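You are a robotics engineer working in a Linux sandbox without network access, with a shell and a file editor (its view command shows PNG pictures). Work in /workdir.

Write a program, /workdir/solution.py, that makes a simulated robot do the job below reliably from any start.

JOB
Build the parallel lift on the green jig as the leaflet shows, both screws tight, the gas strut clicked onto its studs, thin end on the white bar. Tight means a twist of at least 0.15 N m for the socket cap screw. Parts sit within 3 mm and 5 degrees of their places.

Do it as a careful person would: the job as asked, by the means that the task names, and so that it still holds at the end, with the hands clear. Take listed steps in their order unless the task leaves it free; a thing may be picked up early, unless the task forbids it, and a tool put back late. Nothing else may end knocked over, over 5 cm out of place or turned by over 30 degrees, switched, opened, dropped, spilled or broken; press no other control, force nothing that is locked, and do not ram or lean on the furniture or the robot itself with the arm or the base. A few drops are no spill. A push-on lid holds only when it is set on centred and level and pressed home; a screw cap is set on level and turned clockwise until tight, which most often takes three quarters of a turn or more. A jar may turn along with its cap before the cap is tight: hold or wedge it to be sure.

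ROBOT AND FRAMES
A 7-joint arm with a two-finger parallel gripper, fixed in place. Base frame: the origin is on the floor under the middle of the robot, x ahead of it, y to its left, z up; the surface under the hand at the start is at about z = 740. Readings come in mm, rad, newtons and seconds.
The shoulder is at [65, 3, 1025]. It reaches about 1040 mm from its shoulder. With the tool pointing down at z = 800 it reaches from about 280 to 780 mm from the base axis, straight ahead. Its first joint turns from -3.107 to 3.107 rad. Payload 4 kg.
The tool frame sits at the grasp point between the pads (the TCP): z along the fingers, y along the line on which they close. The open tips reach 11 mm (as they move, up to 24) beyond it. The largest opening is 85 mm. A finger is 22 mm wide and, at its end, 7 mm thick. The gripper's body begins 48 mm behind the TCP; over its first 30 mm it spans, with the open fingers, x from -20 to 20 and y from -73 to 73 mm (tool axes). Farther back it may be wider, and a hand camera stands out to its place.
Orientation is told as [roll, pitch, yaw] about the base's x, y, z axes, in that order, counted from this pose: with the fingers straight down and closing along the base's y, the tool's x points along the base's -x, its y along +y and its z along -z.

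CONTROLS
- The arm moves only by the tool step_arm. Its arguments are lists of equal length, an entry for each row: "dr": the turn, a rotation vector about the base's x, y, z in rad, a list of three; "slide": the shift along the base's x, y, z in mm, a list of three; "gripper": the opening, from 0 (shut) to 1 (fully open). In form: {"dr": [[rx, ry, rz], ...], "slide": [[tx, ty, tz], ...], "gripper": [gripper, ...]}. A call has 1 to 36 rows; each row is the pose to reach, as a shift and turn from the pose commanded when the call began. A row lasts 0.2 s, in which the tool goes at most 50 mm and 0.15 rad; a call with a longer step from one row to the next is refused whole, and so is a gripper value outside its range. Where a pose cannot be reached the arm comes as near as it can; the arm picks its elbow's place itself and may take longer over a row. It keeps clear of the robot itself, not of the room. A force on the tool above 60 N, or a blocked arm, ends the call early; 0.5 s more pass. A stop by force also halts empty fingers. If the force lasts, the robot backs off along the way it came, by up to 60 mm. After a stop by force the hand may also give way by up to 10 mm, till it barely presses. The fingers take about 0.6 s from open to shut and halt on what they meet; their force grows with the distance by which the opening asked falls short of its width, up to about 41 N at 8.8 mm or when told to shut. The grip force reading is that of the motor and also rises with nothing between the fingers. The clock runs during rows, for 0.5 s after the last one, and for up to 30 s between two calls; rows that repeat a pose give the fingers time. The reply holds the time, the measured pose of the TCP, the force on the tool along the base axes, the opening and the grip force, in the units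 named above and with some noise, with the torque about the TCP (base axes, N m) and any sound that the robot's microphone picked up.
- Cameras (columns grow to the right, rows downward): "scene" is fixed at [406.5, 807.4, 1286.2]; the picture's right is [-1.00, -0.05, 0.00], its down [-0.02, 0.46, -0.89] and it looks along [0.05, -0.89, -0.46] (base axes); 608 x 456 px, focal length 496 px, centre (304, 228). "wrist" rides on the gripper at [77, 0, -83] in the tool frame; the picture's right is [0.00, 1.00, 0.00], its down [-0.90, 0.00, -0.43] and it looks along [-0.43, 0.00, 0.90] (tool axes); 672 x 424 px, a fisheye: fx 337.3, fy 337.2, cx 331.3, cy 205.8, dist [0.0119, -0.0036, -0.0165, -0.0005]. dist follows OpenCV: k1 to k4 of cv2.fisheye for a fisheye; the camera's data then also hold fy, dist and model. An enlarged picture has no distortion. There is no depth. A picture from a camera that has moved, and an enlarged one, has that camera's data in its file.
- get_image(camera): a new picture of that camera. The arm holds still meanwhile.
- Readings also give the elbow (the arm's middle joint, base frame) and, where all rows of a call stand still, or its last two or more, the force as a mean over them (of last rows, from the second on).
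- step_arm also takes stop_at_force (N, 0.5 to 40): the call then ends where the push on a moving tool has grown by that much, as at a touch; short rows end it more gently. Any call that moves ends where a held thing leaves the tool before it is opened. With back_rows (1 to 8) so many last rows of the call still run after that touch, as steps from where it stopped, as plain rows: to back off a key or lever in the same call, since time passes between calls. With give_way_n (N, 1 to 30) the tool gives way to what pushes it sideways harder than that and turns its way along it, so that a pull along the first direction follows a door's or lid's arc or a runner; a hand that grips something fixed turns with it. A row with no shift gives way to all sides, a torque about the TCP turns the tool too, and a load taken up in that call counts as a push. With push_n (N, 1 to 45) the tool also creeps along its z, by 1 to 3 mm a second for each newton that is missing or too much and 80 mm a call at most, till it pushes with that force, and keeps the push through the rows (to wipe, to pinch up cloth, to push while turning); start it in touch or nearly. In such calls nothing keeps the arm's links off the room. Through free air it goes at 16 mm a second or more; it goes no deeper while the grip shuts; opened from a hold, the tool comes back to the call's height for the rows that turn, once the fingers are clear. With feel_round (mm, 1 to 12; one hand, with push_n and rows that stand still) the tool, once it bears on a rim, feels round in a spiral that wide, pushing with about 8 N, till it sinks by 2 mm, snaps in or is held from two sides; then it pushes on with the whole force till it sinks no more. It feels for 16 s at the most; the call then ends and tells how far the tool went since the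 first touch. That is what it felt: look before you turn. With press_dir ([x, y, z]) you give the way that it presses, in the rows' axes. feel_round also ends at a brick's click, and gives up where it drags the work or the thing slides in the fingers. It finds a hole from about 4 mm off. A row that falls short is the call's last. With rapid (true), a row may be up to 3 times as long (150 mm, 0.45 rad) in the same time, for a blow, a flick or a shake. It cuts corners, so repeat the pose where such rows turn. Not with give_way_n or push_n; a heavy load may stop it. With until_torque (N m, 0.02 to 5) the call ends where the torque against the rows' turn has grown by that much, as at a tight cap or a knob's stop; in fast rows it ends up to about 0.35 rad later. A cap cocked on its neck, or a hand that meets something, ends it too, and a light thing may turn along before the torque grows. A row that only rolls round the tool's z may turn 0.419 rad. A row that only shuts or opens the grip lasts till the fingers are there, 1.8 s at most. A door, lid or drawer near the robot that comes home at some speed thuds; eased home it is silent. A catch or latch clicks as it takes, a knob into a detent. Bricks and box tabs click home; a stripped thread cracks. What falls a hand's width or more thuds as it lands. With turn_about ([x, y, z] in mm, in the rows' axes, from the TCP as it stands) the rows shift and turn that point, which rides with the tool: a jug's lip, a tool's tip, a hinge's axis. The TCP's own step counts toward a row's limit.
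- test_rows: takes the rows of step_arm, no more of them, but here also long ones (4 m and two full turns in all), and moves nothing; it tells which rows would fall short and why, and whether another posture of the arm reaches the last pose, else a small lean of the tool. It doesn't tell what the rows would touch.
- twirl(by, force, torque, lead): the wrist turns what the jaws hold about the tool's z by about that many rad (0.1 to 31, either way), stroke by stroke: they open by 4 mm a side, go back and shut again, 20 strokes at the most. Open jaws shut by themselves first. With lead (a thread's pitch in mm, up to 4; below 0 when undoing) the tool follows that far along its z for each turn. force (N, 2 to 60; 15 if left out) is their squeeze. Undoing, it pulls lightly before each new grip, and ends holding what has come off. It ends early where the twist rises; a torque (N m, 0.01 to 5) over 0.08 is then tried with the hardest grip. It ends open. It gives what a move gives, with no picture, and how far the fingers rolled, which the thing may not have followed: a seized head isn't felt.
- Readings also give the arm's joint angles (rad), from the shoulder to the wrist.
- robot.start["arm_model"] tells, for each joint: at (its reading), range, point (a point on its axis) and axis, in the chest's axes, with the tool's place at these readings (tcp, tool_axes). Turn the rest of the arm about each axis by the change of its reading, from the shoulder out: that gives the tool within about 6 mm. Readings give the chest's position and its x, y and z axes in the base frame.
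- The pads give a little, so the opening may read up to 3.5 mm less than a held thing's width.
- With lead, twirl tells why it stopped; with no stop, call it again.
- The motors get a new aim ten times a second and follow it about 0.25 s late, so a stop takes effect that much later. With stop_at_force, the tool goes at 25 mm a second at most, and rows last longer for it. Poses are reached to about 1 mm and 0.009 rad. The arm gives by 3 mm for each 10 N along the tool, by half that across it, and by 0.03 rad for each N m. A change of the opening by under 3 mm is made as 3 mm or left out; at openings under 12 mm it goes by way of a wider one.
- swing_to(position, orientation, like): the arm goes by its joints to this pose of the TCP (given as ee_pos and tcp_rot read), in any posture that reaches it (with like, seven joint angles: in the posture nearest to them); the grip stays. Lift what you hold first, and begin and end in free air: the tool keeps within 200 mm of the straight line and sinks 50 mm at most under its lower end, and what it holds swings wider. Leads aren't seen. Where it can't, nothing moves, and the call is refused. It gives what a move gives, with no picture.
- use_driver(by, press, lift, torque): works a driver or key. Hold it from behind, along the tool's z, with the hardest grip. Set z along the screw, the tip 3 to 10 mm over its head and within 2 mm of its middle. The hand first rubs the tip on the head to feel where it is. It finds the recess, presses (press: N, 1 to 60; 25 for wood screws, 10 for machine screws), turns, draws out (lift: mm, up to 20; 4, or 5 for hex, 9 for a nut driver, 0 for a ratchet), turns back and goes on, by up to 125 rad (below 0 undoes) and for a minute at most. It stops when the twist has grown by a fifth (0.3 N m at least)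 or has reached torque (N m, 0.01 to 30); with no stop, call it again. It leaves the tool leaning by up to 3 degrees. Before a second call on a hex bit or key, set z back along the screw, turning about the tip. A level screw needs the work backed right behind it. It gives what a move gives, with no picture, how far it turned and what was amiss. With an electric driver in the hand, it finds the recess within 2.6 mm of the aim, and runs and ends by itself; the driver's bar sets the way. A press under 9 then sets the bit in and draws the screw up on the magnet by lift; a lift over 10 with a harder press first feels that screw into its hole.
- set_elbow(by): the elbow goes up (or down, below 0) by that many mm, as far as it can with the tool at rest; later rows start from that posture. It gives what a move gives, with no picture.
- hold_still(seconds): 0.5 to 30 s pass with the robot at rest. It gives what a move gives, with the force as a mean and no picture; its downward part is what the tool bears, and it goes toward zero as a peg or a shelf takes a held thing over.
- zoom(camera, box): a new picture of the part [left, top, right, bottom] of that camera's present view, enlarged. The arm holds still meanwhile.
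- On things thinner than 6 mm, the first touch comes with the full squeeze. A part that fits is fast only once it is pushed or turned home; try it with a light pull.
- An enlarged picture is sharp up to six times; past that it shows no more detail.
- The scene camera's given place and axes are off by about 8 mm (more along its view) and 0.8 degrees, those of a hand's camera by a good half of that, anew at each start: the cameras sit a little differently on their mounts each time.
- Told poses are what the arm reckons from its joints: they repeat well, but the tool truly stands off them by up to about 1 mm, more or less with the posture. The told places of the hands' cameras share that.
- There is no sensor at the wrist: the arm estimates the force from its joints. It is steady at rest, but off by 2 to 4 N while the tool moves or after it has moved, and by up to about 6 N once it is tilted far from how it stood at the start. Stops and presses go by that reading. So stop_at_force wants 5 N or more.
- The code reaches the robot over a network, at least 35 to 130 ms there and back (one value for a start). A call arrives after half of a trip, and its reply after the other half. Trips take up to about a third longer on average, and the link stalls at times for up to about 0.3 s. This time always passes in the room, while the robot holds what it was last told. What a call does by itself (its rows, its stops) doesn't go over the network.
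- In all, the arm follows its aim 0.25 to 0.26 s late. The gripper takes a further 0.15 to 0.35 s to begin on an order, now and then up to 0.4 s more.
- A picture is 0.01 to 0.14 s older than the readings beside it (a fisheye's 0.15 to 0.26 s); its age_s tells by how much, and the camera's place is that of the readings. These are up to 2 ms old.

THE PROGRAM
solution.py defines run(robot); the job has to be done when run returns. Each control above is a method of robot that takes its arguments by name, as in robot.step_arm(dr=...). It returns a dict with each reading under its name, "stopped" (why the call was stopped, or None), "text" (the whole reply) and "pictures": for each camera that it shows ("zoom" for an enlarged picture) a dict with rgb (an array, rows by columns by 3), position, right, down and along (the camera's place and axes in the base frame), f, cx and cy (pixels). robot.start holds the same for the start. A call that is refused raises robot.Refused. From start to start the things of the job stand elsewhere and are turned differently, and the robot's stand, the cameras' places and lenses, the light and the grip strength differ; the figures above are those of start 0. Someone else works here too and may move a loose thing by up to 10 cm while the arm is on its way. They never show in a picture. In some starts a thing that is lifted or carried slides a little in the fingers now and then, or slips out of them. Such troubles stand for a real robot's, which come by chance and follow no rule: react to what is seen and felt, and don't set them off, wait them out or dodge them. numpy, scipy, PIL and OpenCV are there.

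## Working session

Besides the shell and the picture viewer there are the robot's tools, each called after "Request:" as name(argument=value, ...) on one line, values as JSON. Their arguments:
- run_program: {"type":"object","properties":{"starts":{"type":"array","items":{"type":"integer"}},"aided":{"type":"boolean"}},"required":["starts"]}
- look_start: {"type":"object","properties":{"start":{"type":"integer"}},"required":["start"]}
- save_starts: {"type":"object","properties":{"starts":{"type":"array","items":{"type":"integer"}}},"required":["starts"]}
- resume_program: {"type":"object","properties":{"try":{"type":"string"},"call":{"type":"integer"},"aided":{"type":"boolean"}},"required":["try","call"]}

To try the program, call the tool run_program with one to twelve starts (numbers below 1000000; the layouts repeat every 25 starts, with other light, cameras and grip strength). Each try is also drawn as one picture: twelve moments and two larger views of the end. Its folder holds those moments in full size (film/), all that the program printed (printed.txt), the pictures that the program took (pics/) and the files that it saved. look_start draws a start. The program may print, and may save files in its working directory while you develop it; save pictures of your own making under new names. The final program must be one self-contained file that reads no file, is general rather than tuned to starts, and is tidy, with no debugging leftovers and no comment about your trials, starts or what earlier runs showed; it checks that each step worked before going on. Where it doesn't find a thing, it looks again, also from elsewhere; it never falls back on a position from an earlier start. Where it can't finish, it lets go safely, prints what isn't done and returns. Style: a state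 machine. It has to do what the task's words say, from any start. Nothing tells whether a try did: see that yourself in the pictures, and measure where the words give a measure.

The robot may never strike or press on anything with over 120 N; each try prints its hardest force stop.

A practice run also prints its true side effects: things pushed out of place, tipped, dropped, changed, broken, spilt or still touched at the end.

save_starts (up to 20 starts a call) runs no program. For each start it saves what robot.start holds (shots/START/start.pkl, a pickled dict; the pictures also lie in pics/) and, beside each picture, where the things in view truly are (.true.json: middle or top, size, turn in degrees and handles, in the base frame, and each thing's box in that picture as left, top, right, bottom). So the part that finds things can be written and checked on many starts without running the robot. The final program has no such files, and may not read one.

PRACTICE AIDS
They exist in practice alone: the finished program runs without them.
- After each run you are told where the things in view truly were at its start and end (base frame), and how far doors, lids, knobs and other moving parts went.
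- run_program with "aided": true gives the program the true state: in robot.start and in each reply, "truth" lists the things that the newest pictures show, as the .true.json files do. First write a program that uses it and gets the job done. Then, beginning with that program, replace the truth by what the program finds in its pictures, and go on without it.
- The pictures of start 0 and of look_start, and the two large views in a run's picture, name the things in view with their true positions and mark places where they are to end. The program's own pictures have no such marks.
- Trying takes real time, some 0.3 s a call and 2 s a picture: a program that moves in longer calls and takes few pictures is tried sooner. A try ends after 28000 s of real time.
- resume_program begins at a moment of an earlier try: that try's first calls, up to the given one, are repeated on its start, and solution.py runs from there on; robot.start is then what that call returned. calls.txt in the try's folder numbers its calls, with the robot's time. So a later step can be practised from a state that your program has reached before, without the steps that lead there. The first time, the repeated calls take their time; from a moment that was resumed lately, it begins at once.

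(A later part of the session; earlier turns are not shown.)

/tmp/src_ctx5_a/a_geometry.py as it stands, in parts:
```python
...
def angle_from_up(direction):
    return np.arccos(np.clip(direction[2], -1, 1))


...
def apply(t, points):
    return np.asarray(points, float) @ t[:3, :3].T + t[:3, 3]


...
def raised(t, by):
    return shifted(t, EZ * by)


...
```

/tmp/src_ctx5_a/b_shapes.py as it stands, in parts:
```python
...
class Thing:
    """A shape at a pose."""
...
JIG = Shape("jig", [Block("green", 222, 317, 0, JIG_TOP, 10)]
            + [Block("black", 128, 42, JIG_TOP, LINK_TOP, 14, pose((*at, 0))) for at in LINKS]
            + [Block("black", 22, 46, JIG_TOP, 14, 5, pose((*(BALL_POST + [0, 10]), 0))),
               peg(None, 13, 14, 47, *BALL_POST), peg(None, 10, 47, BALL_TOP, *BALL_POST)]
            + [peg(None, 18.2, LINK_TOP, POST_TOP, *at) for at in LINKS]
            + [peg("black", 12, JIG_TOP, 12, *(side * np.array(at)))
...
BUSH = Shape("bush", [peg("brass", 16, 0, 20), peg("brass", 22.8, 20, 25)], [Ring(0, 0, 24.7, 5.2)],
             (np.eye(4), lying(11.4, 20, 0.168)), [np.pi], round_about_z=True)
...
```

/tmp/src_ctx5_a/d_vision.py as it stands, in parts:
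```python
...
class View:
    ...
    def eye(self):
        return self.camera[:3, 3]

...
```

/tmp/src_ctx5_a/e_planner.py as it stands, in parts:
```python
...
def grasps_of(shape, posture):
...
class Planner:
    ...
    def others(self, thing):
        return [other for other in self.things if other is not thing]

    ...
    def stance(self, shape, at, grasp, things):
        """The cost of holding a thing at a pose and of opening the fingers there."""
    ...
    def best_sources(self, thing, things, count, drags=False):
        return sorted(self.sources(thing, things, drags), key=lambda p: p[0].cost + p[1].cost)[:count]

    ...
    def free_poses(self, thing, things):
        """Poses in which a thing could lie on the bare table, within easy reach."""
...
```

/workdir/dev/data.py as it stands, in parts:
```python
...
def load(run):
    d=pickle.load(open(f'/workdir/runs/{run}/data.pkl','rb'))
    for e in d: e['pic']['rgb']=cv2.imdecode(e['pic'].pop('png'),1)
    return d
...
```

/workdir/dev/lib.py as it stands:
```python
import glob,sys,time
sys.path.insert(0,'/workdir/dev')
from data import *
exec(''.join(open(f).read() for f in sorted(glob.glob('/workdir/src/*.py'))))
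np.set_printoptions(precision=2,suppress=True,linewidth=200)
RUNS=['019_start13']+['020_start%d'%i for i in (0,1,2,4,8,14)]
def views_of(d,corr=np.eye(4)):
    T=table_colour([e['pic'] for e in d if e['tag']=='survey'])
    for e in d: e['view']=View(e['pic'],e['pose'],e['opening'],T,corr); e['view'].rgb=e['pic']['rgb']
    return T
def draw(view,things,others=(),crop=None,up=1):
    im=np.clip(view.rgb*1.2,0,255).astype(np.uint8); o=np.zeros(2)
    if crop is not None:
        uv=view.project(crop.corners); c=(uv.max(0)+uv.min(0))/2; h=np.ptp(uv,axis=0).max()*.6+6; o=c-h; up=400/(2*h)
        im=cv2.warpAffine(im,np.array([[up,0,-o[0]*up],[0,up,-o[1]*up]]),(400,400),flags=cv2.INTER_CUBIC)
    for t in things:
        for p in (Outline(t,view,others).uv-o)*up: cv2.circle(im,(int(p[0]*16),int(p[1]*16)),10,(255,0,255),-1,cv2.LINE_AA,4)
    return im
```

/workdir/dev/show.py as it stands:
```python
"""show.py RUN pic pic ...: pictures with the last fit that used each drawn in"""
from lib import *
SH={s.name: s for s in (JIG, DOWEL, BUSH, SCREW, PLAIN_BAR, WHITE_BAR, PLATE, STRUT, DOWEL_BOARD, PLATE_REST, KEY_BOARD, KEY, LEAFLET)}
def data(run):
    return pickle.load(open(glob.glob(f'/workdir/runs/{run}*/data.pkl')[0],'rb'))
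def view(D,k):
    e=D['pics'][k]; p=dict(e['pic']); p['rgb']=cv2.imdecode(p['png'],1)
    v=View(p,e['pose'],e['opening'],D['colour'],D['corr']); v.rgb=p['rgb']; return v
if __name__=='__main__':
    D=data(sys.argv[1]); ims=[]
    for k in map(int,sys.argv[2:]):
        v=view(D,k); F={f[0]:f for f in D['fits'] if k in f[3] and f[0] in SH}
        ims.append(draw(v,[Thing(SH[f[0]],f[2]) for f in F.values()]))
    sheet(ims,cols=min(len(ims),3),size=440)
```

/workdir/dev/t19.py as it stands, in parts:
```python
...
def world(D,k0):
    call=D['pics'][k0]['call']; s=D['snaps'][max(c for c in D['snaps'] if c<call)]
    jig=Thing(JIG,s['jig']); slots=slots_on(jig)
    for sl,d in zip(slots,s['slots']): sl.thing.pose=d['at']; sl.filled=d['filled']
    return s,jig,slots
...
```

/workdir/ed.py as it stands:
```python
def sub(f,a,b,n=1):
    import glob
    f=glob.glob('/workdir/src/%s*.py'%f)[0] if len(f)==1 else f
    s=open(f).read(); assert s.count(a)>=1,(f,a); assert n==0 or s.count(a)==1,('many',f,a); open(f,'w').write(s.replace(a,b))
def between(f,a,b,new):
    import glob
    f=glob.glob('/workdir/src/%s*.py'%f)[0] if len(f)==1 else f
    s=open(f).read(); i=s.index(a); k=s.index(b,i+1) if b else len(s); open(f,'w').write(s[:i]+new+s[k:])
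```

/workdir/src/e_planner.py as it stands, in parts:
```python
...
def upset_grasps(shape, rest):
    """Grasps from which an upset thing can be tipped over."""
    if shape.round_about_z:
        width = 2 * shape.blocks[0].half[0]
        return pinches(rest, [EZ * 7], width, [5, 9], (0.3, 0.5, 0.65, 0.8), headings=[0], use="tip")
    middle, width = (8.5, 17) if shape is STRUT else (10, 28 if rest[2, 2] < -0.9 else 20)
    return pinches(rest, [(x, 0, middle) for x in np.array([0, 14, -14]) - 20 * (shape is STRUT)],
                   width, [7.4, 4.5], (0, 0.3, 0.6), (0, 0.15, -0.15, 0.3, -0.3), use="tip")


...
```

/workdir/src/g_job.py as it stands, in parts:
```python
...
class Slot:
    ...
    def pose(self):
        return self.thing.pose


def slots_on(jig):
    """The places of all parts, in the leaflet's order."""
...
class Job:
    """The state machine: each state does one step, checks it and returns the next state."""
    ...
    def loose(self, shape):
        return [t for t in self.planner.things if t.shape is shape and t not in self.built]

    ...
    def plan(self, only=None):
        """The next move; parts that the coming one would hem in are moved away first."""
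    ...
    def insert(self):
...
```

```bash
cd /workdir/dev && cat t19.py | head -30; cat > t23.py <<'E'
"""world(RUN, call): Job restored from the snapshot at a choose state"""
from show import *
class R:
    Refused=KeyError
    def __init__(s,n): s.start=pickle.load(open(f'/workdir/shots/{n}/start.pkl','rb'))
_D={}
def job(run,call=None):
    D=_D[run]=_D.get(run) or data(run); call=call or max(D['snaps']); s=D['snaps'][call]
    j=Job(R(4)); j.hand.shoulder=np.array(s['start']['chest position'])+np.r_[s['start']['arm_model']['point'][0][:2],0]
    j.jig = Thing(JIG, s['jig']); j.eye.correction, j.eye.table_colour = s['corr'], s['colour']
    j.planner.table, j.planner.floor = s['table'], s['floor']; j.slots = slots_on(j.jig)
    for slot, d in zip(j.slots, s['slots']):
        d = dict(d); slot.thing.pose = d.pop('at'); vars(slot).update(d)
    j.planner.things = j.built + [Thing(SH[n], p) for n, p in s['loose']]
    j.slot=next((x for x in j.slots if not x.done),None)
    return j,D
def sh(t): return '%s %s tilt %.0f post %d sc %.2f sh %.2f'%(t.shape.name,t.centre,np.degrees(angle_from_up(t.pose[:3,2])),t.posture,t.score,t.sharpness)
def mv(m): return m and (m.grasp.use,m.grasp.width,'final' if m.final else 'stage','%.1f+%.1f+%.1f'%(m.grasp.cost,m.source.cost,m.target.cost),apply(m.target.at,m.thing.shape.centre))
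E
cat > /tmp/a.py <<'E'
import sys; sys.path.insert(0,'/workdir/dev')
from t23 import *
j,D=job('035_start26',646)
for t in j.loose(BUSH): print(sh(t))
t=j.loose(BUSH)[0]; P=j.planner; O=P.others(t)
G=grasps_of(BUSH,t.posture); print(len(G))
src=P.best_sources(t,O,60); print([(round(g.cost,1),round(s.cost,1),s.opening) for g,s in src])
L=list(P.free_poses(t,O)); print(len(L), sh(L[0]))
for g in G:
    T=t.pose@g.tool; print(g.cost, T[:3,2], T[2,3], [ (round((l.pose@g.tool)[2,2],2), round(P.stance(BUSH,raised(l.pose,10),g,O).cost,1)) for l in L[:12:3]])
E
python /tmp/a.py
```

```text
"""t19.py RUN firstpic shape : stray search on a survey"""
from show import *
def world(D,k0):
    call=D['pics'][k0]['call']; s=D['snaps'][max(c for c in D['snaps'] if c<call)]
    jig=Thing(JIG,s['jig']); slots=slots_on(jig)
    for sl,d in zip(slots,s['slots']): sl.thing.pose=d['at']; sl.filled=d['filled']
    return s,jig,slots
def sh(t): return '%s %s slope %.2f sc %.2f sh %.2f share %.2f'%(t.shape.name,t.centre,np.linalg.norm(t.slope),t.score,t.sharpness,t.share)
if __name__=='__main__':
    D=data(sys.argv[1]); k0=int(sys.argv[2]); shape=SH[sys.argv[3]]
    views=[view(D,k) for k in range(k0,k0+10)]
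    s,jig,slots=world(D,k0)
    known=[jig]+[x.thing for x in slots if x.filled and not (len(sys.argv)>4 and x.name==sys.argv[4])]+[Thing(SH[n],p) for n,p in s['loose'] if n!=shape.name]
    t0=time.time()
    places=[raised(x.pose,h) for x in slots if x.shape is shape and x.thing not in known for h in (0,9,18)]
    F=find_fallen(shape,views,s['floor'],known,s['table'],places)
    print(time.time()-t0)
    for t in sorted(F,key=lambda t:-t.merit): print(sh(t))
bush [497.9    0.22 752.12] tilt 180 post 2 sc 1.00 sh 0.00
bush [ 637.45 -224.12  781.1 ] tilt 87 post 1 sc 1.00 sh 0.00
16
[(0.4, np.float64(0.5), np.float64(30.0)), (0.7, np.float64(0.5), np.float64(30.0)), (0.9, np.float64(0.5), np.float64(30.0)), (0.6, np.float64(0.8), np.float64(30.0)), (1.2, np.float64(0.5), np.float64(30.0)), (0.9, np.float64(0.8), np.float64(30.0)), (1.1, np.float64(0.8), np.float64(30.0)), (1.1, np.float64(1.0), np.float64(30.0)), (0.8, np.float64(1.4), np.float64(30.0)), (1.4, np.float64(0.8), np.float64(30.0)), (1.3, np.float64(1.3), np.float64(30.0)), (1.6, np.float64(1.0), np.float64(30.0)), (1.3, np.float64(1.4), np.float64(30.0)), (1.0, np.float64(1.8), np.float64(30.0)), (1.8, np.float64(1.3), np.float64(30.0)), (1.5, np.float64(1.8), np.float64(30.0))]
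84 bush [519.81   9.2  753.93] tilt 106 post 1 sc 1.00 sh 0.00
0.36 [ 0.3  -0.   -0.96] 779.0670160753571 [(np.float64(-0.26), inf), (np.float64(-0.26), inf), (np.float64(-0.26), inf), (np.float64(-0.26), inf)]
0.6 [ 0.48 -0.   -0.88] 779.2021093633176 [(np.float64(-0.23), inf), (np.float64(-0.23), inf), (np.float64(-0.23), inf), (np.float64(-0.23), inf)]
0.6599999999999999 [-0.3   0.   -0.96] 779.0670161055847 [(np.float64(-0.26), inf), (np.float64(-0.26), inf), (np.float64(-0.26), inf), (np.float64(-0.26), inf)]
0.78 [ 0.61 -0.   -0.8 ] 778.6066889215693 [(np.float64(-0.21), inf), (np.float64(-0.21), inf), (np.float64(-0.21), inf), (np.float64(-0.21), inf)]
0.86 [ 0.3  -0.   -0.96] 775.0670160745036 [(np.float64(-0.26), inf), (np.float64(-0.26), inf), (np.float64(-0.26), inf), (np.float64(-0.26), inf)]
0.8999999999999999 [-0.48  0.   -0.88] 779.2021094138242 [(np.float64(-0.23), inf), (np.float64(-0.23), inf), (np.float64(-0.23), inf), (np.float64(-0.23), inf)]
0.96 [ 0.72 -0.   -0.7 ] 777.427679722179 [(np.float64(-0.19), inf), (np.float64(-0.19), inf), (np.float64(-0.19), inf), (np.float64(-0.19), inf)]
1.08 [-0.61  0.   -0.8 ] 778.6066889846186 [(np.float64(-0.21), inf), (np.float64(-0.21), inf), (np.float64(-0.21), inf), (np.float64(-0.21), inf)]
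1.1 [ 0.48 -0.   -0.88] 775.2021093623918 [(np.float64(-0.23), inf), (np.float64(-0.23), inf), (np.float64(-0.23), inf), (np.float64(-0.23), inf)]
1.16 [-0.3   0.   -0.96] 775.0670161064381 [(np.float64(-0.26), inf), (np.float64(-0.26), inf), (np.float64(-0.26), inf), (np.float64(-0.26), inf)]
1.26 [-0.72  0.   -0.7 ] 777.4276798059617 [(np.float64(-0.19), inf), (np.float64(-0.19), inf), (np.float64(-0.19), inf), (np.float64(-0.19), inf)]
1.28 [ 0.61 -0.   -0.8 ] 774.6066889203196 [(np.float64(-0.21), inf), (np.float64(-0.21), inf), (np.float64(-0.21), inf), (np.float64(-0.21), inf)]
1.4000000000000001 [-0.48  0.   -0.88] 775.2021094147501 [(np.float64(-0.23), inf), (np.float64(-0.23), inf), (np.float64(-0.23), inf), (np.float64(-0.23), inf)]
1.46 [ 0.72 -0.   -0.7 ] 773.4276797224318 [(np.float64(-0.19), inf), (np.float64(-0.19), inf), (np.float64(-0.19), inf), (np.float64(-0.19), inf)]
1.58 [-0.61  0.   -0.8 ] 774.6066889858683 [(np.float64(-0.21), inf), (np.float64(-0.21), inf), (np.float64(-0.21), inf), (np.float64(-0.21), inf)]
1.76 [-0.72  0.   -0.7 ] 773.427679805709 [(np.float64(-0.19), inf), (np.float64(-0.19), inf), (np.float64(-0.19), inf), (np.float64(-0.19), inf)]
```

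```bash
cd /workdir && python - <<'E'
from ed import *
sub('e','''[5, 9], (0.3, 0.5, 0.65, 0.8), headings=[0], use="tip")''','''[5, 9], (0.3, 0.5, 0.65, 0.8),
                       headings=(np.pi / 2, -np.pi / 2), use="tip")''')
E
cat > /tmp/a.py <<'E'
import sys; sys.path.insert(0,'/workdir/dev')
from t23 import *
j,D=job('035_start26',646)
t=j.loose(BUSH)[0]; print(sh(t),mv(j.plan(t)))
E
python /tmp/a.py; f=runs/035_start31/log.txt; grep -n -E "DROPPED|^!!" $f | cut -c1-160; awk '/== take screw 1/{on=1} on' $f | grep -E "^==|^!!|move |HELD|SLIDE|PUSHED|twirl|^       screw" | uniq | cut -c1-180 | head -150
```

```text
bush [497.9    0.22 752.12] tilt 180 post 2 sc 1.00 sh 0.00 ('tip', np.float64(16.0), 'stage', '0.6+0.8+1.3', array([519.81,   9.2 , 753.93]))
1011:   DROPPED plate 1 near [ 637.77 -114.46  902.91] pic 63
1015:!! aim Trouble('the arm did not get where it was sent (stopped in row 4: the held thing left the tool; the commanded pose is now the measured one)')
1278:!! tighten Trouble('the screw 1 is not home (-5.7 mm off its height)')
1581:   DROPPED screw 1 near [ 621.62 -187.72  865.38] pic 120
1583:!! aim Trouble('the arm did not get where it was sent (None)')
1650:!! inspect Trouble('the screw is not where it was seen')
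1756:!! inspect Trouble('the screw is not where it was seen')
== take screw 1 after call 682
      HELD socket cap screw at [491.0, -311.0, 760.0] in tool [ 0.    0.18 -0.77] yaw 150.0 tilt 81 belief tilt 82
== aim screw 1 after call 688
      HELD socket cap screw at [651.0, 18.0, 826.0] in tool [ 0.54  0.35 -0.14] yaw 105.0 tilt 5 belief tilt 0
      SLIDE 0.0
== insert screw 1 after call 691
      HELD socket cap screw at [682.0, -25.0, 813.0] in tool [ 0.98  0.18 -0.65] yaw 105.0 tilt 5 belief tilt 0
      HELD socket cap screw at [682.0, -24.0, 810.0] in tool [ 0.2   0.27 -0.43] yaw 105.0 tilt 5 belief tilt 0
      HELD socket cap screw at [682.0, -24.0, 808.0] in tool [ 0.66 -0.03 -0.62] yaw 105.0 tilt 5 belief tilt 0
      HELD socket cap screw at [682.0, -24.0, 805.0] in tool [ 0.29 -0.03 -0.47] yaw 105.0 tilt 5 belief tilt 0
      HELD socket cap screw at [682.0, -24.0, 803.0] in tool [ 0.68 -0.03 -0.85] yaw 105.0 tilt 5 belief tilt 0
      HELD socket cap screw at [682.0, -24.0, 801.0] in tool [-0.17 -0.01 -0.28] yaw 105.0 tilt 5 belief tilt 0
      HELD socket cap screw at [682.0, -24.0, 802.0] in tool [ 0.66 -0.02 -0.62] yaw 105.0 tilt 5 belief tilt 0
      HELD socket cap screw at [726.0, -242.0, 758.0] in tool [ 44.14 -43.93 217.47] yaw -22.0 tilt 103 belief tilt 0
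== choose screw 1 after call 700
   move screw [ 491.21 -311.36  744.53] final cost 0.6+0.5+2.0 open 27 27 from [540.53  -0.65 767.83  -0.9    0.2    0.16] to [622.32  -0.01 818.8   -1.56  -1.17  -0.01]
== tighten screw 1 after call 701
   #705 twirl n0 {'by': 25, 'force': 15, 'torque': 0.25, 'lead': 1.25} pos [682.2 -26.4 827.7] F [-0.2 -0.1  0.8] w 0.0 j2 -0.43 the jaws are shut, and hold nothing 
   PUSHED proud -5.75
!! tighten Trouble('the screw 1 is not home (-5.7 mm off its height)')
== recover screw 1 after call 719
== survey screw 1 after call 721
== find_parts screw 1 after call 741
       screw [ 545.49 -421.09  745.9 ] yaw -114.9 sc 0.74 sh 0.45 wk 0.00 share 1.00
       screw [668.9  -71.8  802.42] yaw 0.0 sc 0.92 sh 0.73 wk 0.00 share 1.00
== choose screw 1 after call 741
   move screw [668.9  -71.8  802.42] final cost 1.4+0.4+0.5 open 27 27 from [599.89  -0.13 828.14   0.52   0.23  -0.41] to [612.02  -0.03 825.67  -0.76  -0.32  -0.34]
== inspect screw 1 after call 741
== choose screw 1 after call 747
   move screw [ 545.49 -421.09  745.9 ] final cost 0.3+1.6+2.5 open 18.0 27 from [646.45  -0.73 767.83   1.87   0.24   0.07] to [608.7   -0.02 818.8    2.38  -0.81  -0.85]
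== inspect screw 1 after call 747
   move screw [ 545.07 -421.1   744.42] stage cost 1.0+0.1+3.4 open 42 42 from [642.21  -0.71 763.39   0.27  -0.     0.  ] to [620.08  -0.61 764.88  -0.96   0.    -0.  ]
== take screw 1 after call 753
      HELD socket cap screw at [546.0, -420.0, 760.0] in tool [ 0.21 -0.89  0.61] yaw 125.0 tilt 81 belief tilt 81
== lay_down screw 1 after call 759
      HELD socket cap screw at [568.0, -355.0, 758.0] in tool [0.08 0.14 0.21] yaw 60.0 tilt 81 belief tilt 82
      HELD socket cap screw at [568.0, -356.0, 749.0] in tool [0.22 0.06 0.12] yaw 60.0 tilt 81 belief tilt 81
      HELD socket cap screw at [568.0, -356.0, 747.0] in tool [0.22 0.16 0.12] yaw 60.0 tilt 81 belief tilt 81
      HELD socket cap screw at [569.0, -355.0, 746.0] in tool [-0.18 -0.74  0.11] yaw 60.0 tilt 81 belief tilt 81
      HELD socket cap screw at [569.0, -356.0, 745.0] in tool [ 0.52 -0.4   0.32] yaw 60.0 tilt 81 belief tilt 81
      HELD socket cap screw at [569.0, -355.0, 745.0] in tool [-0.38 -0.34  0.31] yaw 60.0 tilt 81 belief tilt 81
      HELD socket cap screw at [569.0, -355.0, 745.0] in tool [-0.4  -0.26  0.31] yaw 60.0 tilt 81 belief tilt 82
      HELD socket cap screw at [569.0, -356.0, 745.0] in tool [ 0.6  -0.26  0.32] yaw 61.0 tilt 81 belief tilt 82
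      HELD socket cap screw at [569.0, -355.0, 745.0] in tool [-0.36 -0.34  0.31] yaw 60.0 tilt 81 belief tilt 81
== leave_on_table screw 1 after call 769
      HELD socket cap screw at [569.0, -355.0, 745.0] in tool [-0.36 -0.34  0.31] yaw 59.0 tilt 81 belief tilt 81
== choose screw 1 after call 771
   move screw [ 568.28 -355.28  745.9 ] final cost 0.3+0.2+2.5 open 27 27 from [608.8   -0.62 767.83   0.62   0.15  -0.2 ] to [608.7   -0.02 818.8    2.38  -0.81  -0.85]
== inspect screw 1 after call 771
   move screw [ 568.45 -355.76  744.05] stage cost 1.0+0.1+3.1 open 27 27 from [611.71  -0.62 765.51   0.64   0.     0.  ] to [611.2   -0.62 767.36   0.62   0.    -0.  ]
== take screw 1 after call 777
      HELD socket cap screw at [568.0, -355.0, 761.0] in tool [ 0.28 -0.79 -1.11] yaw 60.0 tilt 80 belief tilt 81
== lay_down screw 1 after call 783
      HELD socket cap screw at [570.0, -354.0, 759.0] in tool [ 0.67 -1.22 -0.71] yaw 60.0 tilt 80 belief tilt 81
      HELD socket cap screw at [568.0, -355.0, 750.0] in tool [ 0.07 -0.62 -0.72] yaw 60.0 tilt 80 belief tilt 81
      HELD socket cap screw at [568.0, -355.0, 749.0] in tool [ 0.37 -0.62 -1.32] yaw 60.0 tilt 80 belief tilt 81
      HELD socket cap screw at [568.0, -355.0, 746.0] in tool [ 0.29 -0.62 -0.63] yaw 60.0 tilt 80 belief tilt 81
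      HELD socket cap screw at [568.0, -355.0, 746.0] in tool [ 0.47 -0.92 -1.12] yaw 60.0 tilt 80 belief tilt 81
      HELD socket cap screw at [568.0, -355.0, 746.0] in tool [ 0.47 -0.82 -1.12] yaw 60.0 tilt 80 belief tilt 81
== leave_on_table screw 1 after call 789
      HELD socket cap screw at [568.0, -355.0, 745.0] in tool [ 0.46 -0.92 -0.12] yaw 59.0 tilt 81 belief tilt 81
== choose screw 1 after call 791
   move screw [ 568.28 -355.28  745.9 ] final cost 0.3+0.2+2.5 open 27 27 from [608.8   -0.62 767.83   0.62   0.15  -0.2 ] to [608.7   -0.02 818.8    2.38  -0.81  -0.85]
== inspect screw 1 after call 791
   move screw [ 567.33 -355.3   744.36] stage cost 1.0+0.1+3.1 open 27 27 from [610.52  -0.62 765.82   0.64  -0.    -0.  ] to [611.2   -0.62 767.36   0.62   0.    -0.  ]
== take screw 1 after call 797
      HELD socket cap screw at [568.0, -355.0, 761.0] in tool [ 0.41 -0.51 -0.07] yaw 59.0 tilt 81 belief tilt 81
== lay_down screw 1 after call 803
      HELD socket cap screw at [569.0, -354.0, 758.0] in tool [ 0.86 -1.06 -0.8 ] yaw 59.0 tilt 80 belief tilt 81
      HELD socket cap screw at [569.0, -355.0, 750.0] in tool [ 0.75 -0.46 -0.8 ] yaw 58.0 tilt 80 belief tilt 81
      HELD socket cap screw at [569.0, -355.0, 748.0] in tool [ 0.35 -0.46 -0.2 ] yaw 58.0 tilt 80 belief tilt 81
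      HELD socket cap screw at [569.0, -355.0, 746.0] in tool [ 0.55 -0.36 -0.1 ] yaw 58.0 tilt 80 belief tilt 81
      HELD socket cap screw at [569.0, -355.0, 745.0] in tool [ 0.85 -0.16 -0.3 ] yaw 58.0 tilt 81 belief tilt 81
== leave_on_table screw 1 after call 809
      HELD socket cap screw at [569.0, -355.0, 745.0] in tool [ 0.85 -0.16 -0.3 ] yaw 58.0 tilt 81 belief tilt 81
== choose screw 1 after call 811
   move screw [ 568.28 -355.28  745.9 ] final cost 0.3+0.2+2.5 open 27 27 from [608.8   -0.62 767.83   0.62   0.15  -0.2 ] to [608.7   -0.02 818.8    2.38  -0.81  -0.85]
== inspect screw 1 after call 811
   move screw [ 567.9  -355.24  744.16] stage cost 1.0+0.1+3.1 open 27 27 from [610.89  -0.62 765.61   0.63  -0.    -0.  ] to [611.2   -0.62 767.36   0.62   0.    -0.  ]
== take screw 1 after call 817
      HELD socket cap screw at [568.0, -355.0, 761.0] in tool [ 0.13 -0.65 -0.7 ] yaw 58.0 tilt 80 belief tilt 81
== lay_down screw 1 after call 823
      HELD socket cap screw at [569.0, -354.0, 759.0] in tool [ 0.72 -1.01 -0.75] yaw 59.0 tilt 80 belief tilt 81
      HELD socket cap screw at [569.0, -355.0, 749.0] in tool [ 1.39 -0.16 -0.62] yaw 60.0 tilt 81 belief tilt 82
      HELD socket cap screw at [569.0, -355.0, 748.0] in tool [ 0.44 -0.45 -0.65] yaw 60.0 tilt 81 belief tilt 82
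      HELD socket cap screw at [570.0, -355.0, 747.0] in tool [ 1.2  -0.36 -1.02] yaw 60.0 tilt 81 belief tilt 82
      HELD socket cap screw at [569.0, -355.0, 746.0] in tool [ 0.19 -0.36 -0.63] yaw 60.0 tilt 81 belief tilt 82
      HELD socket cap screw at [569.0, -355.0, 746.0] in tool [ 0.19 -0.46 -0.63] yaw 60.0 tilt 81 belief tilt 82
== leave_on_table screw 1 after call 829
      HELD socket cap screw at [570.0, -355.0, 745.0] in tool [ 1.09 -0.46  0.48] yaw 59.0 tilt 81 belief tilt 82
== choose screw 1 after call 831
   move screw [ 568.28 -355.28  745.9 ] final cost 0.3+0.2+2.5 open 27 27 from [608.8   -0.62 767.83   0.62   0.15  -0.2 ] to [608.7   -0.02 818.8    2.38  -0.81  -0.85]
== inspect screw 1 after call 831
   move screw [ 568.9  -355.89  745.9 ] final cost 0.3+0.2+2.5 open 27 27 from [609.66  -0.62 767.83   0.62   0.15  -0.2 ] to [608.7   -0.02 818.8    2.38  -0.81  -0.85]
== take screw 1 after call 837
      HELD socket cap screw at [570.0, -354.0, 761.0] in tool [ 0.48 -0.79  0.44] yaw 60.0 tilt 80 belief tilt 81
== aim screw 1 after call 845
!! aim Trouble('the arm did not get where it was sent (None)')
== recover screw 1 after call 846
== survey screw 1 after call 847
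== find_parts screw 1 after call 867
       screw [668.67 -66.81 799.98] yaw -0.3 sc 0.87 sh 0.71 wk 0.16 share 1.00
       screw [669.51 -64.52 810.45] yaw 0.0 sc 0.82 sh 0.55 wk 0.00 share 1.00
== choose screw 1 after call 867
   move screw [669.51 -64.52 810.45] final cost 1.9+1.0+0.4 open 27 27 from [614.13  -0.08 836.9   -1.64  -0.47   0.05] to [607.95  -0.03 826.4   -0.51  -0.25  -0.4 ]
== inspect screw 1 after call 867
!! inspect Trouble('the screw is not where it was seen')
   move screw [669.51 -64.52 810.45] final cost 1.9+1.0+0.4 open 27 27 from [614.13  -0.08 836.9   -1.64  -0.47   0.05] to [607.95  -0.03 826.4   -0.51  -0.25  -0.4 ]
== recover screw 1 after call 873
== survey screw 1 after call 873
== find_parts screw 1 after call 893
       screw [ 726.14 -241.37  752.21] yaw -107.7 sc 0.88 sh 0.55 wk 0.14 share 1.00
       screw [ 725.15 -240.63  759.01] yaw -107.4 sc 0.88 sh 0.53 wk 0.12 share 1.00
== choose screw 1 after call 893
   move screw [ 725.15 -240.63  759.01] stage cost 0.4+2.7+3.9 open 27 27 from [704.48  -0.36 782.3    1.63  -0.11  -0.16] to [611.59  -0.6  768.05  -0.45  -0.14   0.07]
== inspect screw 1 after call 893
   move screw [ 725.55 -240.72  752.44] stage cost 5.4+2.3+3.9 open 34 34 from [706.2   -0.36 775.63  -0.99  -0.25  -0.17] to [624.56  -0.62 769.09   0.09   0.03  -0.3 ]
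== take screw 1 after call 899
== lay_down screw 1 after call 905
== leave_on_table screw 1 after call 914
== choose screw 1 after call 916
   move screw [ 725.48 -241.26  752.21] stage cost 0.3+2.3+3.4 open 27 27 from [708.28  -0.36 775.79   1.63   0.11   0.01] to [726.37  -0.12 767.83   0.12   0.03  -0.25]
== inspect screw 1 after call 916
!! inspect Trouble('the screw is not where it was seen')
   move screw [ 725.48 -241.26  752.21] stage cost 0.3+2.3+3.4 open 27 27 from [708.28  -0.36 775.79   1.63   0.11   0.01] to [726.37  -0.12 767.83   0.12   0.03  -0.25]
== recover screw 1 after call 922
== survey screw 1 after call 923
== find_parts screw 1 after call 943
       screw [ 566.76 -356.01  745.9 ] yaw -53.4 sc 0.75 sh 0.38 wk 0.00 share 1.00
       screw [668.83 -71.14 802.1 ] yaw 0.0 sc 0.91 sh 0.71 wk 0.00 share 1.00
== choose screw 1 after call 943
   move screw [668.83 -71.14 802.1 ] final cost 1.4+0.4+0.5 open 27 27 from [603.62  -0.14 827.82   0.92   0.37  -0.28] to [612.02  -0.03 825.67  -0.76  -0.32  -0.34]
== inspect screw 1 after call 943
== choose screw 1 after call 949
   move screw [ 566.76 -356.01  745.9 ] final cost 0.6+0.6+2.0 open 27 27 from [632.23  -0.62 767.83  -0.31   0.08   0.24] to [622.49  -0.01 818.8   -1.56  -1.17  -0.01]
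== inspect screw 1 after call 950
   move screw [ 566.23 -354.97  744.  ] stage cost 1.0+0.1+3.3 open 27 27 from [628.43  -0.62 765.45  -0.31  -0.     0.  ] to [628.87  -0.6  767.36   0.6   -0.     0.  ]
== take screw 1 after call 956
== lay_down screw 1 after call 963
== leave_on_table screw 1 after call 971
== choose screw 1 after call 973
   move screw [ 568.28 -355.28  745.9 ] final cost 0.6+0.5+2.0 open 27 27 from [631.3   -0.6  767.83   0.6   -0.14   0.21] to [622.49  -0.01 818.8   -1.56  -1.17  -0.01]
== inspect screw 1 after call 973
   move screw [ 567.98 -355.2   743.63] stage cost 1.0+0.1+3.3 open 27 27 from [628.55  -0.6  765.09   0.6   -0.    -0.  ] to [628.87  -0.6  767.36   0.6   -0.     0.  ]
== take screw 1 after call 979
== lay_down screw 1 after call 985
== leave_on_table screw 1 after call 994
== choose screw 1 after call 996
   move screw [ 568.28 -355.28  745.9 ] final cost 0.6+0.5+2.0 open 27 27 from [631.3   -0.6  767.83   0.6   -0.14   0.21] to [622.49  -0.01 818.8   -1.56  -1.17  -0.01]
== inspect screw 1 after call 996
```

```bash
cd /workdir && f=runs/035_start31/log.txt; awk '/== aim screw 1/{on=1} /== tighten screw 1/{exit} on' $f | cut -c1-180; echo; awk '/== insert screw 2/{on=1} /== tighten screw 2/{if(on)exit} on' runs/028_start5/log.txt | cut -c1-180
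```

```text
== aim screw 1 after call 688
   #689 step_arm n23  pos [651.3  37.8 842.2] F [5.9 1.6 4.9] w 12.8 j2 0.86  
      HELD socket cap screw at [651.0, 18.0, 826.0] in tool [ 0.54  0.35 -0.14] yaw 105.0 tilt 5 belief tilt 0
   #690 zoom pic85
      fit r4.0 f2 plate [682.22 -24.47 789.85] yaw 0.1 sc 0.65 sh 0.48 wk 0.00 share 0.27 moved [-0.67  1.47  0.  ] turn 0.0 pics [85]
      fit r1.8 f2 mark [682.19 -24.25 793.55] yaw 0.1 sc 0.00 sh 0.54 wk 0.00 share 0.75 moved [-0.03  0.22  0.  ] turn 0.0 pics [85]
   #691 zoom pic86
      SLIDE 0.0
== insert screw 1 after call 691
   #692 step_arm n8  pos [682.2  -5.5 828.6] F [5.5 1.8 4.2] w 12.8 j2 0.86  
      HELD socket cap screw at [682.0, -25.0, 813.0] in tool [ 0.98  0.18 -0.65] yaw 105.0 tilt 5 belief tilt 0
   #693 step_arm n1  pos [682.3  -4.6 826.4] F [5.7 1.5 3.7] w 12.8 j2 0.86  
      HELD socket cap screw at [682.0, -24.0, 810.0] in tool [ 0.2   0.27 -0.43] yaw 105.0 tilt 5 belief tilt 0
   #694 step_arm n1  pos [682.   -4.6 823.9] F [5.8 1.1 3.6] w 12.8 j2 0.86  
      HELD socket cap screw at [682.0, -24.0, 808.0] in tool [ 0.66 -0.03 -0.62] yaw 105.0 tilt 5 belief tilt 0
   #695 step_arm n1  pos [682.   -4.6 821.3] F [5.4 1.3 4.2] w 12.8 j2 0.86  
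      HELD socket cap screw at [682.0, -24.0, 805.0] in tool [ 0.29 -0.03 -0.47] yaw 105.0 tilt 5 belief tilt 0
   #696 step_arm n1  pos [682.   -4.8 818.8] F [5.2 2.  5. ] w 12.8 j2 0.86  
      HELD socket cap screw at [682.0, -24.0, 803.0] in tool [ 0.68 -0.03 -0.85] yaw 105.0 tilt 5 belief tilt 0
   #697 step_arm n1  pos [682.   -4.6 817.8] F [5.8 1.9 5.3] w 12.8 j2 0.86  
      HELD socket cap screw at [682.0, -24.0, 801.0] in tool [-0.17 -0.01 -0.28] yaw 105.0 tilt 5 belief tilt 0
   #698 step_arm n1  pos [682.   -4.6 817.9] F [5.7 1.9 5.3] w 12.8 j2 0.86  
      HELD socket cap screw at [682.0, -24.0, 802.0] in tool [ 0.66 -0.02 -0.62] yaw 105.0 tilt 5 belief tilt 0
   #699 step_arm n2  pos [682.   -4.6 817.8] F [5.1 2.1 5.4] w 26.8 j2 0.86  thud
      HELD socket cap screw at [726.0, -242.0, 758.0] in tool [ 44.14 -43.93 217.47] yaw -22.0 tilt 103 belief tilt 0
   #700 step_arm n2  pos [681.9  -4.8 838.5] F [5.3 1.7 3.2] w 26.8 j2 0.87  
== choose screw 1 after call 700
   #701 set_elbow n0 {'by': 200} pos [681.9  -4.8 838.5] F [6.1 1.9 3.8] w 26.8 j2 0.39  
   move screw [ 491.21 -311.36  744.53] final cost 0.6+0.5+2.0 open 27 27 from [540.53  -0.65 767.83  -0.9    0.2    0.16] to [622.32  -0.01 818.8   -1.56  -1.17  -0.01]

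== insert screw 2 after call 716
   #717 step_arm n9  pos [ 539.4 -230.5  828.4] F [ 3.9 -1.8  2.1] w 12.8 j2 -0.38  
   #718 step_arm n4  pos [ 539.3 -230.4  828.4] F [ 3.9 -1.8  2.2] w 12.8 j2 -0.38  
   #719 step_arm n4  pos [ 538.7 -231.5  827.5] F [2.9 0.4 3.8] w 12.8 j2 -0.38  
   #720 step_arm n4  pos [ 539.7 -231.2  828.4] F [4.1 0.6 1.2] w 12.8 j2 -0.38  
   #721 step_arm n4  pos [ 538.2 -230.6  828.4] F [4.7 1.1 2.2] w 12.8 j2 -0.38  
   #722 step_arm n1  pos [ 539.9 -230.4  825.9] F [3.  0.3 2. ] w 12.8 j2 -0.38  
   #723 step_arm n1  pos [ 539.8 -230.5  822.9] F [4.3 1.  1.6] w 12.8 j2 -0.38  
   #724 step_arm n1  pos [ 539.7 -230.5  820.6] F [3.5 0.8 2.4] w 12.8 j2 -0.38  
   #725 step_arm n1  pos [ 539.5 -230.4  818. ] F [4.8 1.3 2.5] w 12.8 j2 -0.38  
   #726 step_arm n1  pos [ 539.5 -230.4  818.1] F [4.9 1.3 2.6] w 12.8 j2 -0.38  
   #727 step_arm n2  pos [ 539.5 -230.4  818.1] F [4.8 1.5 2.8] w 26.8 j2 -0.38  
   #728 step_arm n2  pos [ 539.4 -230.4  837.9] F [ 4.7 -0.3  2.7] w 26.8 j2 -0.38  
== choose screw 2 after call 728
   #729 set_elbow n0 {'by': 200} pos [ 539.6 -230.6  837.6] F [3.9 0.5 2.7] w 26.8 j2 -0.09  
   move screw [ 503.72 -415.47  745.56] final cost 0.3+0.6+2.4 open 27 27 from [608.81  -0.77 767.06   1.64   0.25   0.02] to [531.71  -0.45 818.03  -2.3    0.87  -0.78]
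```

```bash
cd /workdir && f=runs/035_start33/log.txt; awk '/== take screw 1/{on=1} on' $f | grep -E "^==|^!!|move |DROPP|SLIDE|PUSHED|twirl|^       screw|thud|left the tool" | grep -v TEXT | uniq | cut -c1-180 | head -90
```

```text
== take screw 1 after call 794
== aim screw 1 after call 800
      SLIDE 0.0
== insert screw 1 after call 803
== choose screw 1 after call 813
   move screw [ 469.74 -296.56  745.88] final cost 0.3+0.4+2.5 open 27 27 from [495.35  -0.64 767.03   0.72   0.17  -0.19] to [658.6    0.06 818.     2.3   -0.87  -0.78]
== tighten screw 1 after call 814
   #819 twirl n0 {'by': 25, 'force': 15, 'torque': 0.25, 'lead': 1.25} pos [732.7  24.6 822.8] F [-0.9 -0.7  0.1] w 20.0 j2 0.49  
   #820 twirl n0 {'by': 25, 'force': 15, 'torque': 0.25, 'lead': 1.25} pos [732.5  24.8 818.5] F [-0.2 -1.7  0.3] w 20.0 j2 0.52  
   #821 twirl n0 {'by': 25, 'force': 15, 'torque': 0.25, 'lead': 1.25} pos [732.3  24.8 818. ] F [-0.5 -0.2  0.2] w 20.8 j2 0.39 the twist at the wrist rose to the torque asked for
   PUSHED proud 0.15
== choose screw 1 after call 836
   move screw [ 596.41 -465.28  745.11] stage cost 0.3+0.8+3.7 open 22.0 27 from [712.68  -0.73 767.03  -1.23  -0.24  -0.08] to [626.73  -0.53 767.03   0.53   0.13  -0.22]
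== inspect screw 2 after call 836
   move screw [ 597.12 -465.83  745.11] stage cost 0.3+0.8+3.7 open 22.0 27 from [713.6   -0.73 767.03  -1.22  -0.24  -0.09] to [626.73  -0.53 767.03   0.53   0.13  -0.22]
== take screw 2 after call 838
== lay_down screw 2 after call 844
== leave_on_table screw 2 after call 854
== choose screw 2 after call 856
   move screw [ 591.88 -318.66  745.11] final cost 0.6+0.5+2.0 open 27 27 from [631.81  -0.53 767.03   0.53  -0.13   0.22] to [636.41  -0.39 818.     1.57   1.17  -0.  ]
== inspect screw 2 after call 856
   move screw [ 592.24 -317.94  745.11] final cost 0.6+0.5+2.0 open 27 27 from [631.87  -0.53 767.03   0.51  -0.12   0.22] to [636.41  -0.39 818.     1.57   1.17  -0.  ]
== take screw 2 after call 858
== aim screw 2 after call 864
      SLIDE 0.0
== insert screw 2 after call 867
   DROPPED screw 2 near [ 648.96 -241.82  827.98] pic 113
!! insert Trouble('the screw has left the fingers')
== recover screw 2 after call 868
   #869 step_arm n1  pos [ 649.2 -241.7  843.1] F [1.  2.1 0.2] w 0.0 j2 -0.77 stopped in row 1: the held thing left the tool; the commanded pose is now the measured one 
== survey screw 2 after call 870
== find_parts screw 2 after call 890
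       screw [731.98  25.16 787.15] yaw 0.1 sc 1.00 sh 0.00 wk 0.00 share 0.00
       screw [ 655.38 -224.8   808.29] yaw -0.0 sc 0.92 sh 0.78 wk 0.00 share 1.00
== choose screw 2 after call 890
   move screw [ 655.38 -224.8   808.29] final cost 1.4+0.3+0.5 open 27 27 from [622.64  -0.35 834.01  -0.43  -0.2   -0.43] to [625.84  -0.38 824.87   0.77   0.33  -0.34]
== inspect screw 2 after call 890
   move screw [ 655.86 -223.22  802.17] final cost 1.4+0.4+0.5 open 27 27 from [625.31  -0.38 827.9    0.77   0.33  -0.34] to [625.84  -0.38 824.87   0.77   0.33  -0.34]
== take screw 2 after call 896
!! take Trouble('the fingers did not get the screw')
== recover screw 2 after call 902
== survey screw 2 after call 904
== find_parts screw 2 after call 924
       screw [731.98  25.16 787.15] yaw 0.1 sc 1.00 sh 0.00 wk 0.00 share 0.00
       screw [ 656.7  -222.79  809.95] yaw -0.0 sc 0.91 sh 0.83 wk 0.00 share 1.00
== choose screw 2 after call 924
   move screw [ 656.7  -222.79  809.95] final cost 1.4+0.3+0.5 open 27 27 from [623.2   -0.35 835.67  -0.44  -0.2   -0.43] to [625.84  -0.38 824.87   0.77   0.33  -0.34]
== inspect screw 2 after call 924
   move screw [ 656.39 -222.98  802.37] final cost 1.4+0.4+0.5 open 27 27 from [625.68  -0.37 828.09   0.76   0.33  -0.34] to [625.84  -0.38 824.87   0.77   0.33  -0.34]
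== take screw 2 after call 930
!! take Trouble('the fingers did not get the screw')
== recover screw 2 after call 936
== survey screw 2 after call 938
== find_parts screw 2 after call 958
       screw [731.98  25.16 787.15] yaw 0.1 sc 1.00 sh 0.00 wk 0.00 share 0.00
       screw [ 925.53 -301.21  745.11] yaw 172.6 sc 0.57 sh 0.37 wk 0.00 share 0.62
== choose screw 2 after call 958
== inspect screw 2 after call 959
!! inspect Trouble('there is no place to look from')
== recover screw 2 after call 959
== survey screw 2 after call 960
== find_parts screw 2 after call 980
       screw [731.98  25.16 787.15] yaw 0.1 sc 1.00 sh 0.00 wk 0.00 share 0.00
       screw [730.94  24.44 801.66] yaw -0.0 sc 0.91 sh 0.82 wk 0.00 share 1.00
== choose screw 2 after call 980
   move screw [730.94  24.44 801.66] final cost 1.4+0.5+0.5 open 27 27 from [657.18   0.03 827.38   0.36   0.17  -0.44] to [625.84  -0.38 824.87   0.77   0.33  -0.34]
== inspect screw 2 after call 980
   move screw [732.32  25.45 795.14] final cost 1.9+2.1+0.4 open 27 27 from [658.35   0.05 821.59  -0.59  -0.28  -0.38] to [622.38  -0.34 825.6   -0.58  -0.28  -0.38]
== take screw 2 after call 986
!! take Trouble('the fingers did not get the screw')
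== recover screw 2 after call 992
== survey screw 2 after call 993
== find_parts screw 2 after call 1013
       screw [731.98  25.16 787.15] yaw 0.1 sc 1.00 sh 0.00 wk 0.00 share 0.00
       screw [731.81  25.01 800.87] yaw 0.5 sc 0.88 sh 0.81 wk 0.21 share 1.00
== choose screw 2 after call 1013
   move screw [731.81  25.01 800.87] stage cost 1.5+0.9+4.3 open 27 27 from [672.45   0.02 828.58  -1.43   0.38   0.01] to [726.75   0.25 767.35  -0.71  -0.67  -0.52]
== inspect screw 2 after call 1013
== choose screw 2 after call 1019
== inspect screw 2 after call 1019
!! inspect Trouble('the screw cannot be reached')
== recover screw 2 after call 1025
== survey screw 2 after call 1025
== find_parts screw 2 after call 1045
       screw [731.98  25.16 787.15] yaw 0.1 sc 1.00 sh 0.00 wk 0.00 share 0.00
       screw [ 654.59 -225.33  796.05] yaw 0.2 sc 0.87 sh 0.78 wk 0.00 share 0.49
== choose screw 2 after call 1045
   move screw [ 654.59 -225.33  796.05] final cost 1.4+1.6+0.5 open 27 27 from [624.94  -0.38 821.77   0.78   0.33  -0.34] to [625.84  -0.38 824.87   0.77   0.33  -0.34]
== inspect screw 2 after call 1045
   move screw [ 656.24 -223.58  795.32] final cost 1.4+2.0+0.5 open 27 27 from [625.82  -0.38 821.04   0.77   0.33  -0.34] to [625.84  -0.38 824.87   0.77   0.33  -0.34]
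```

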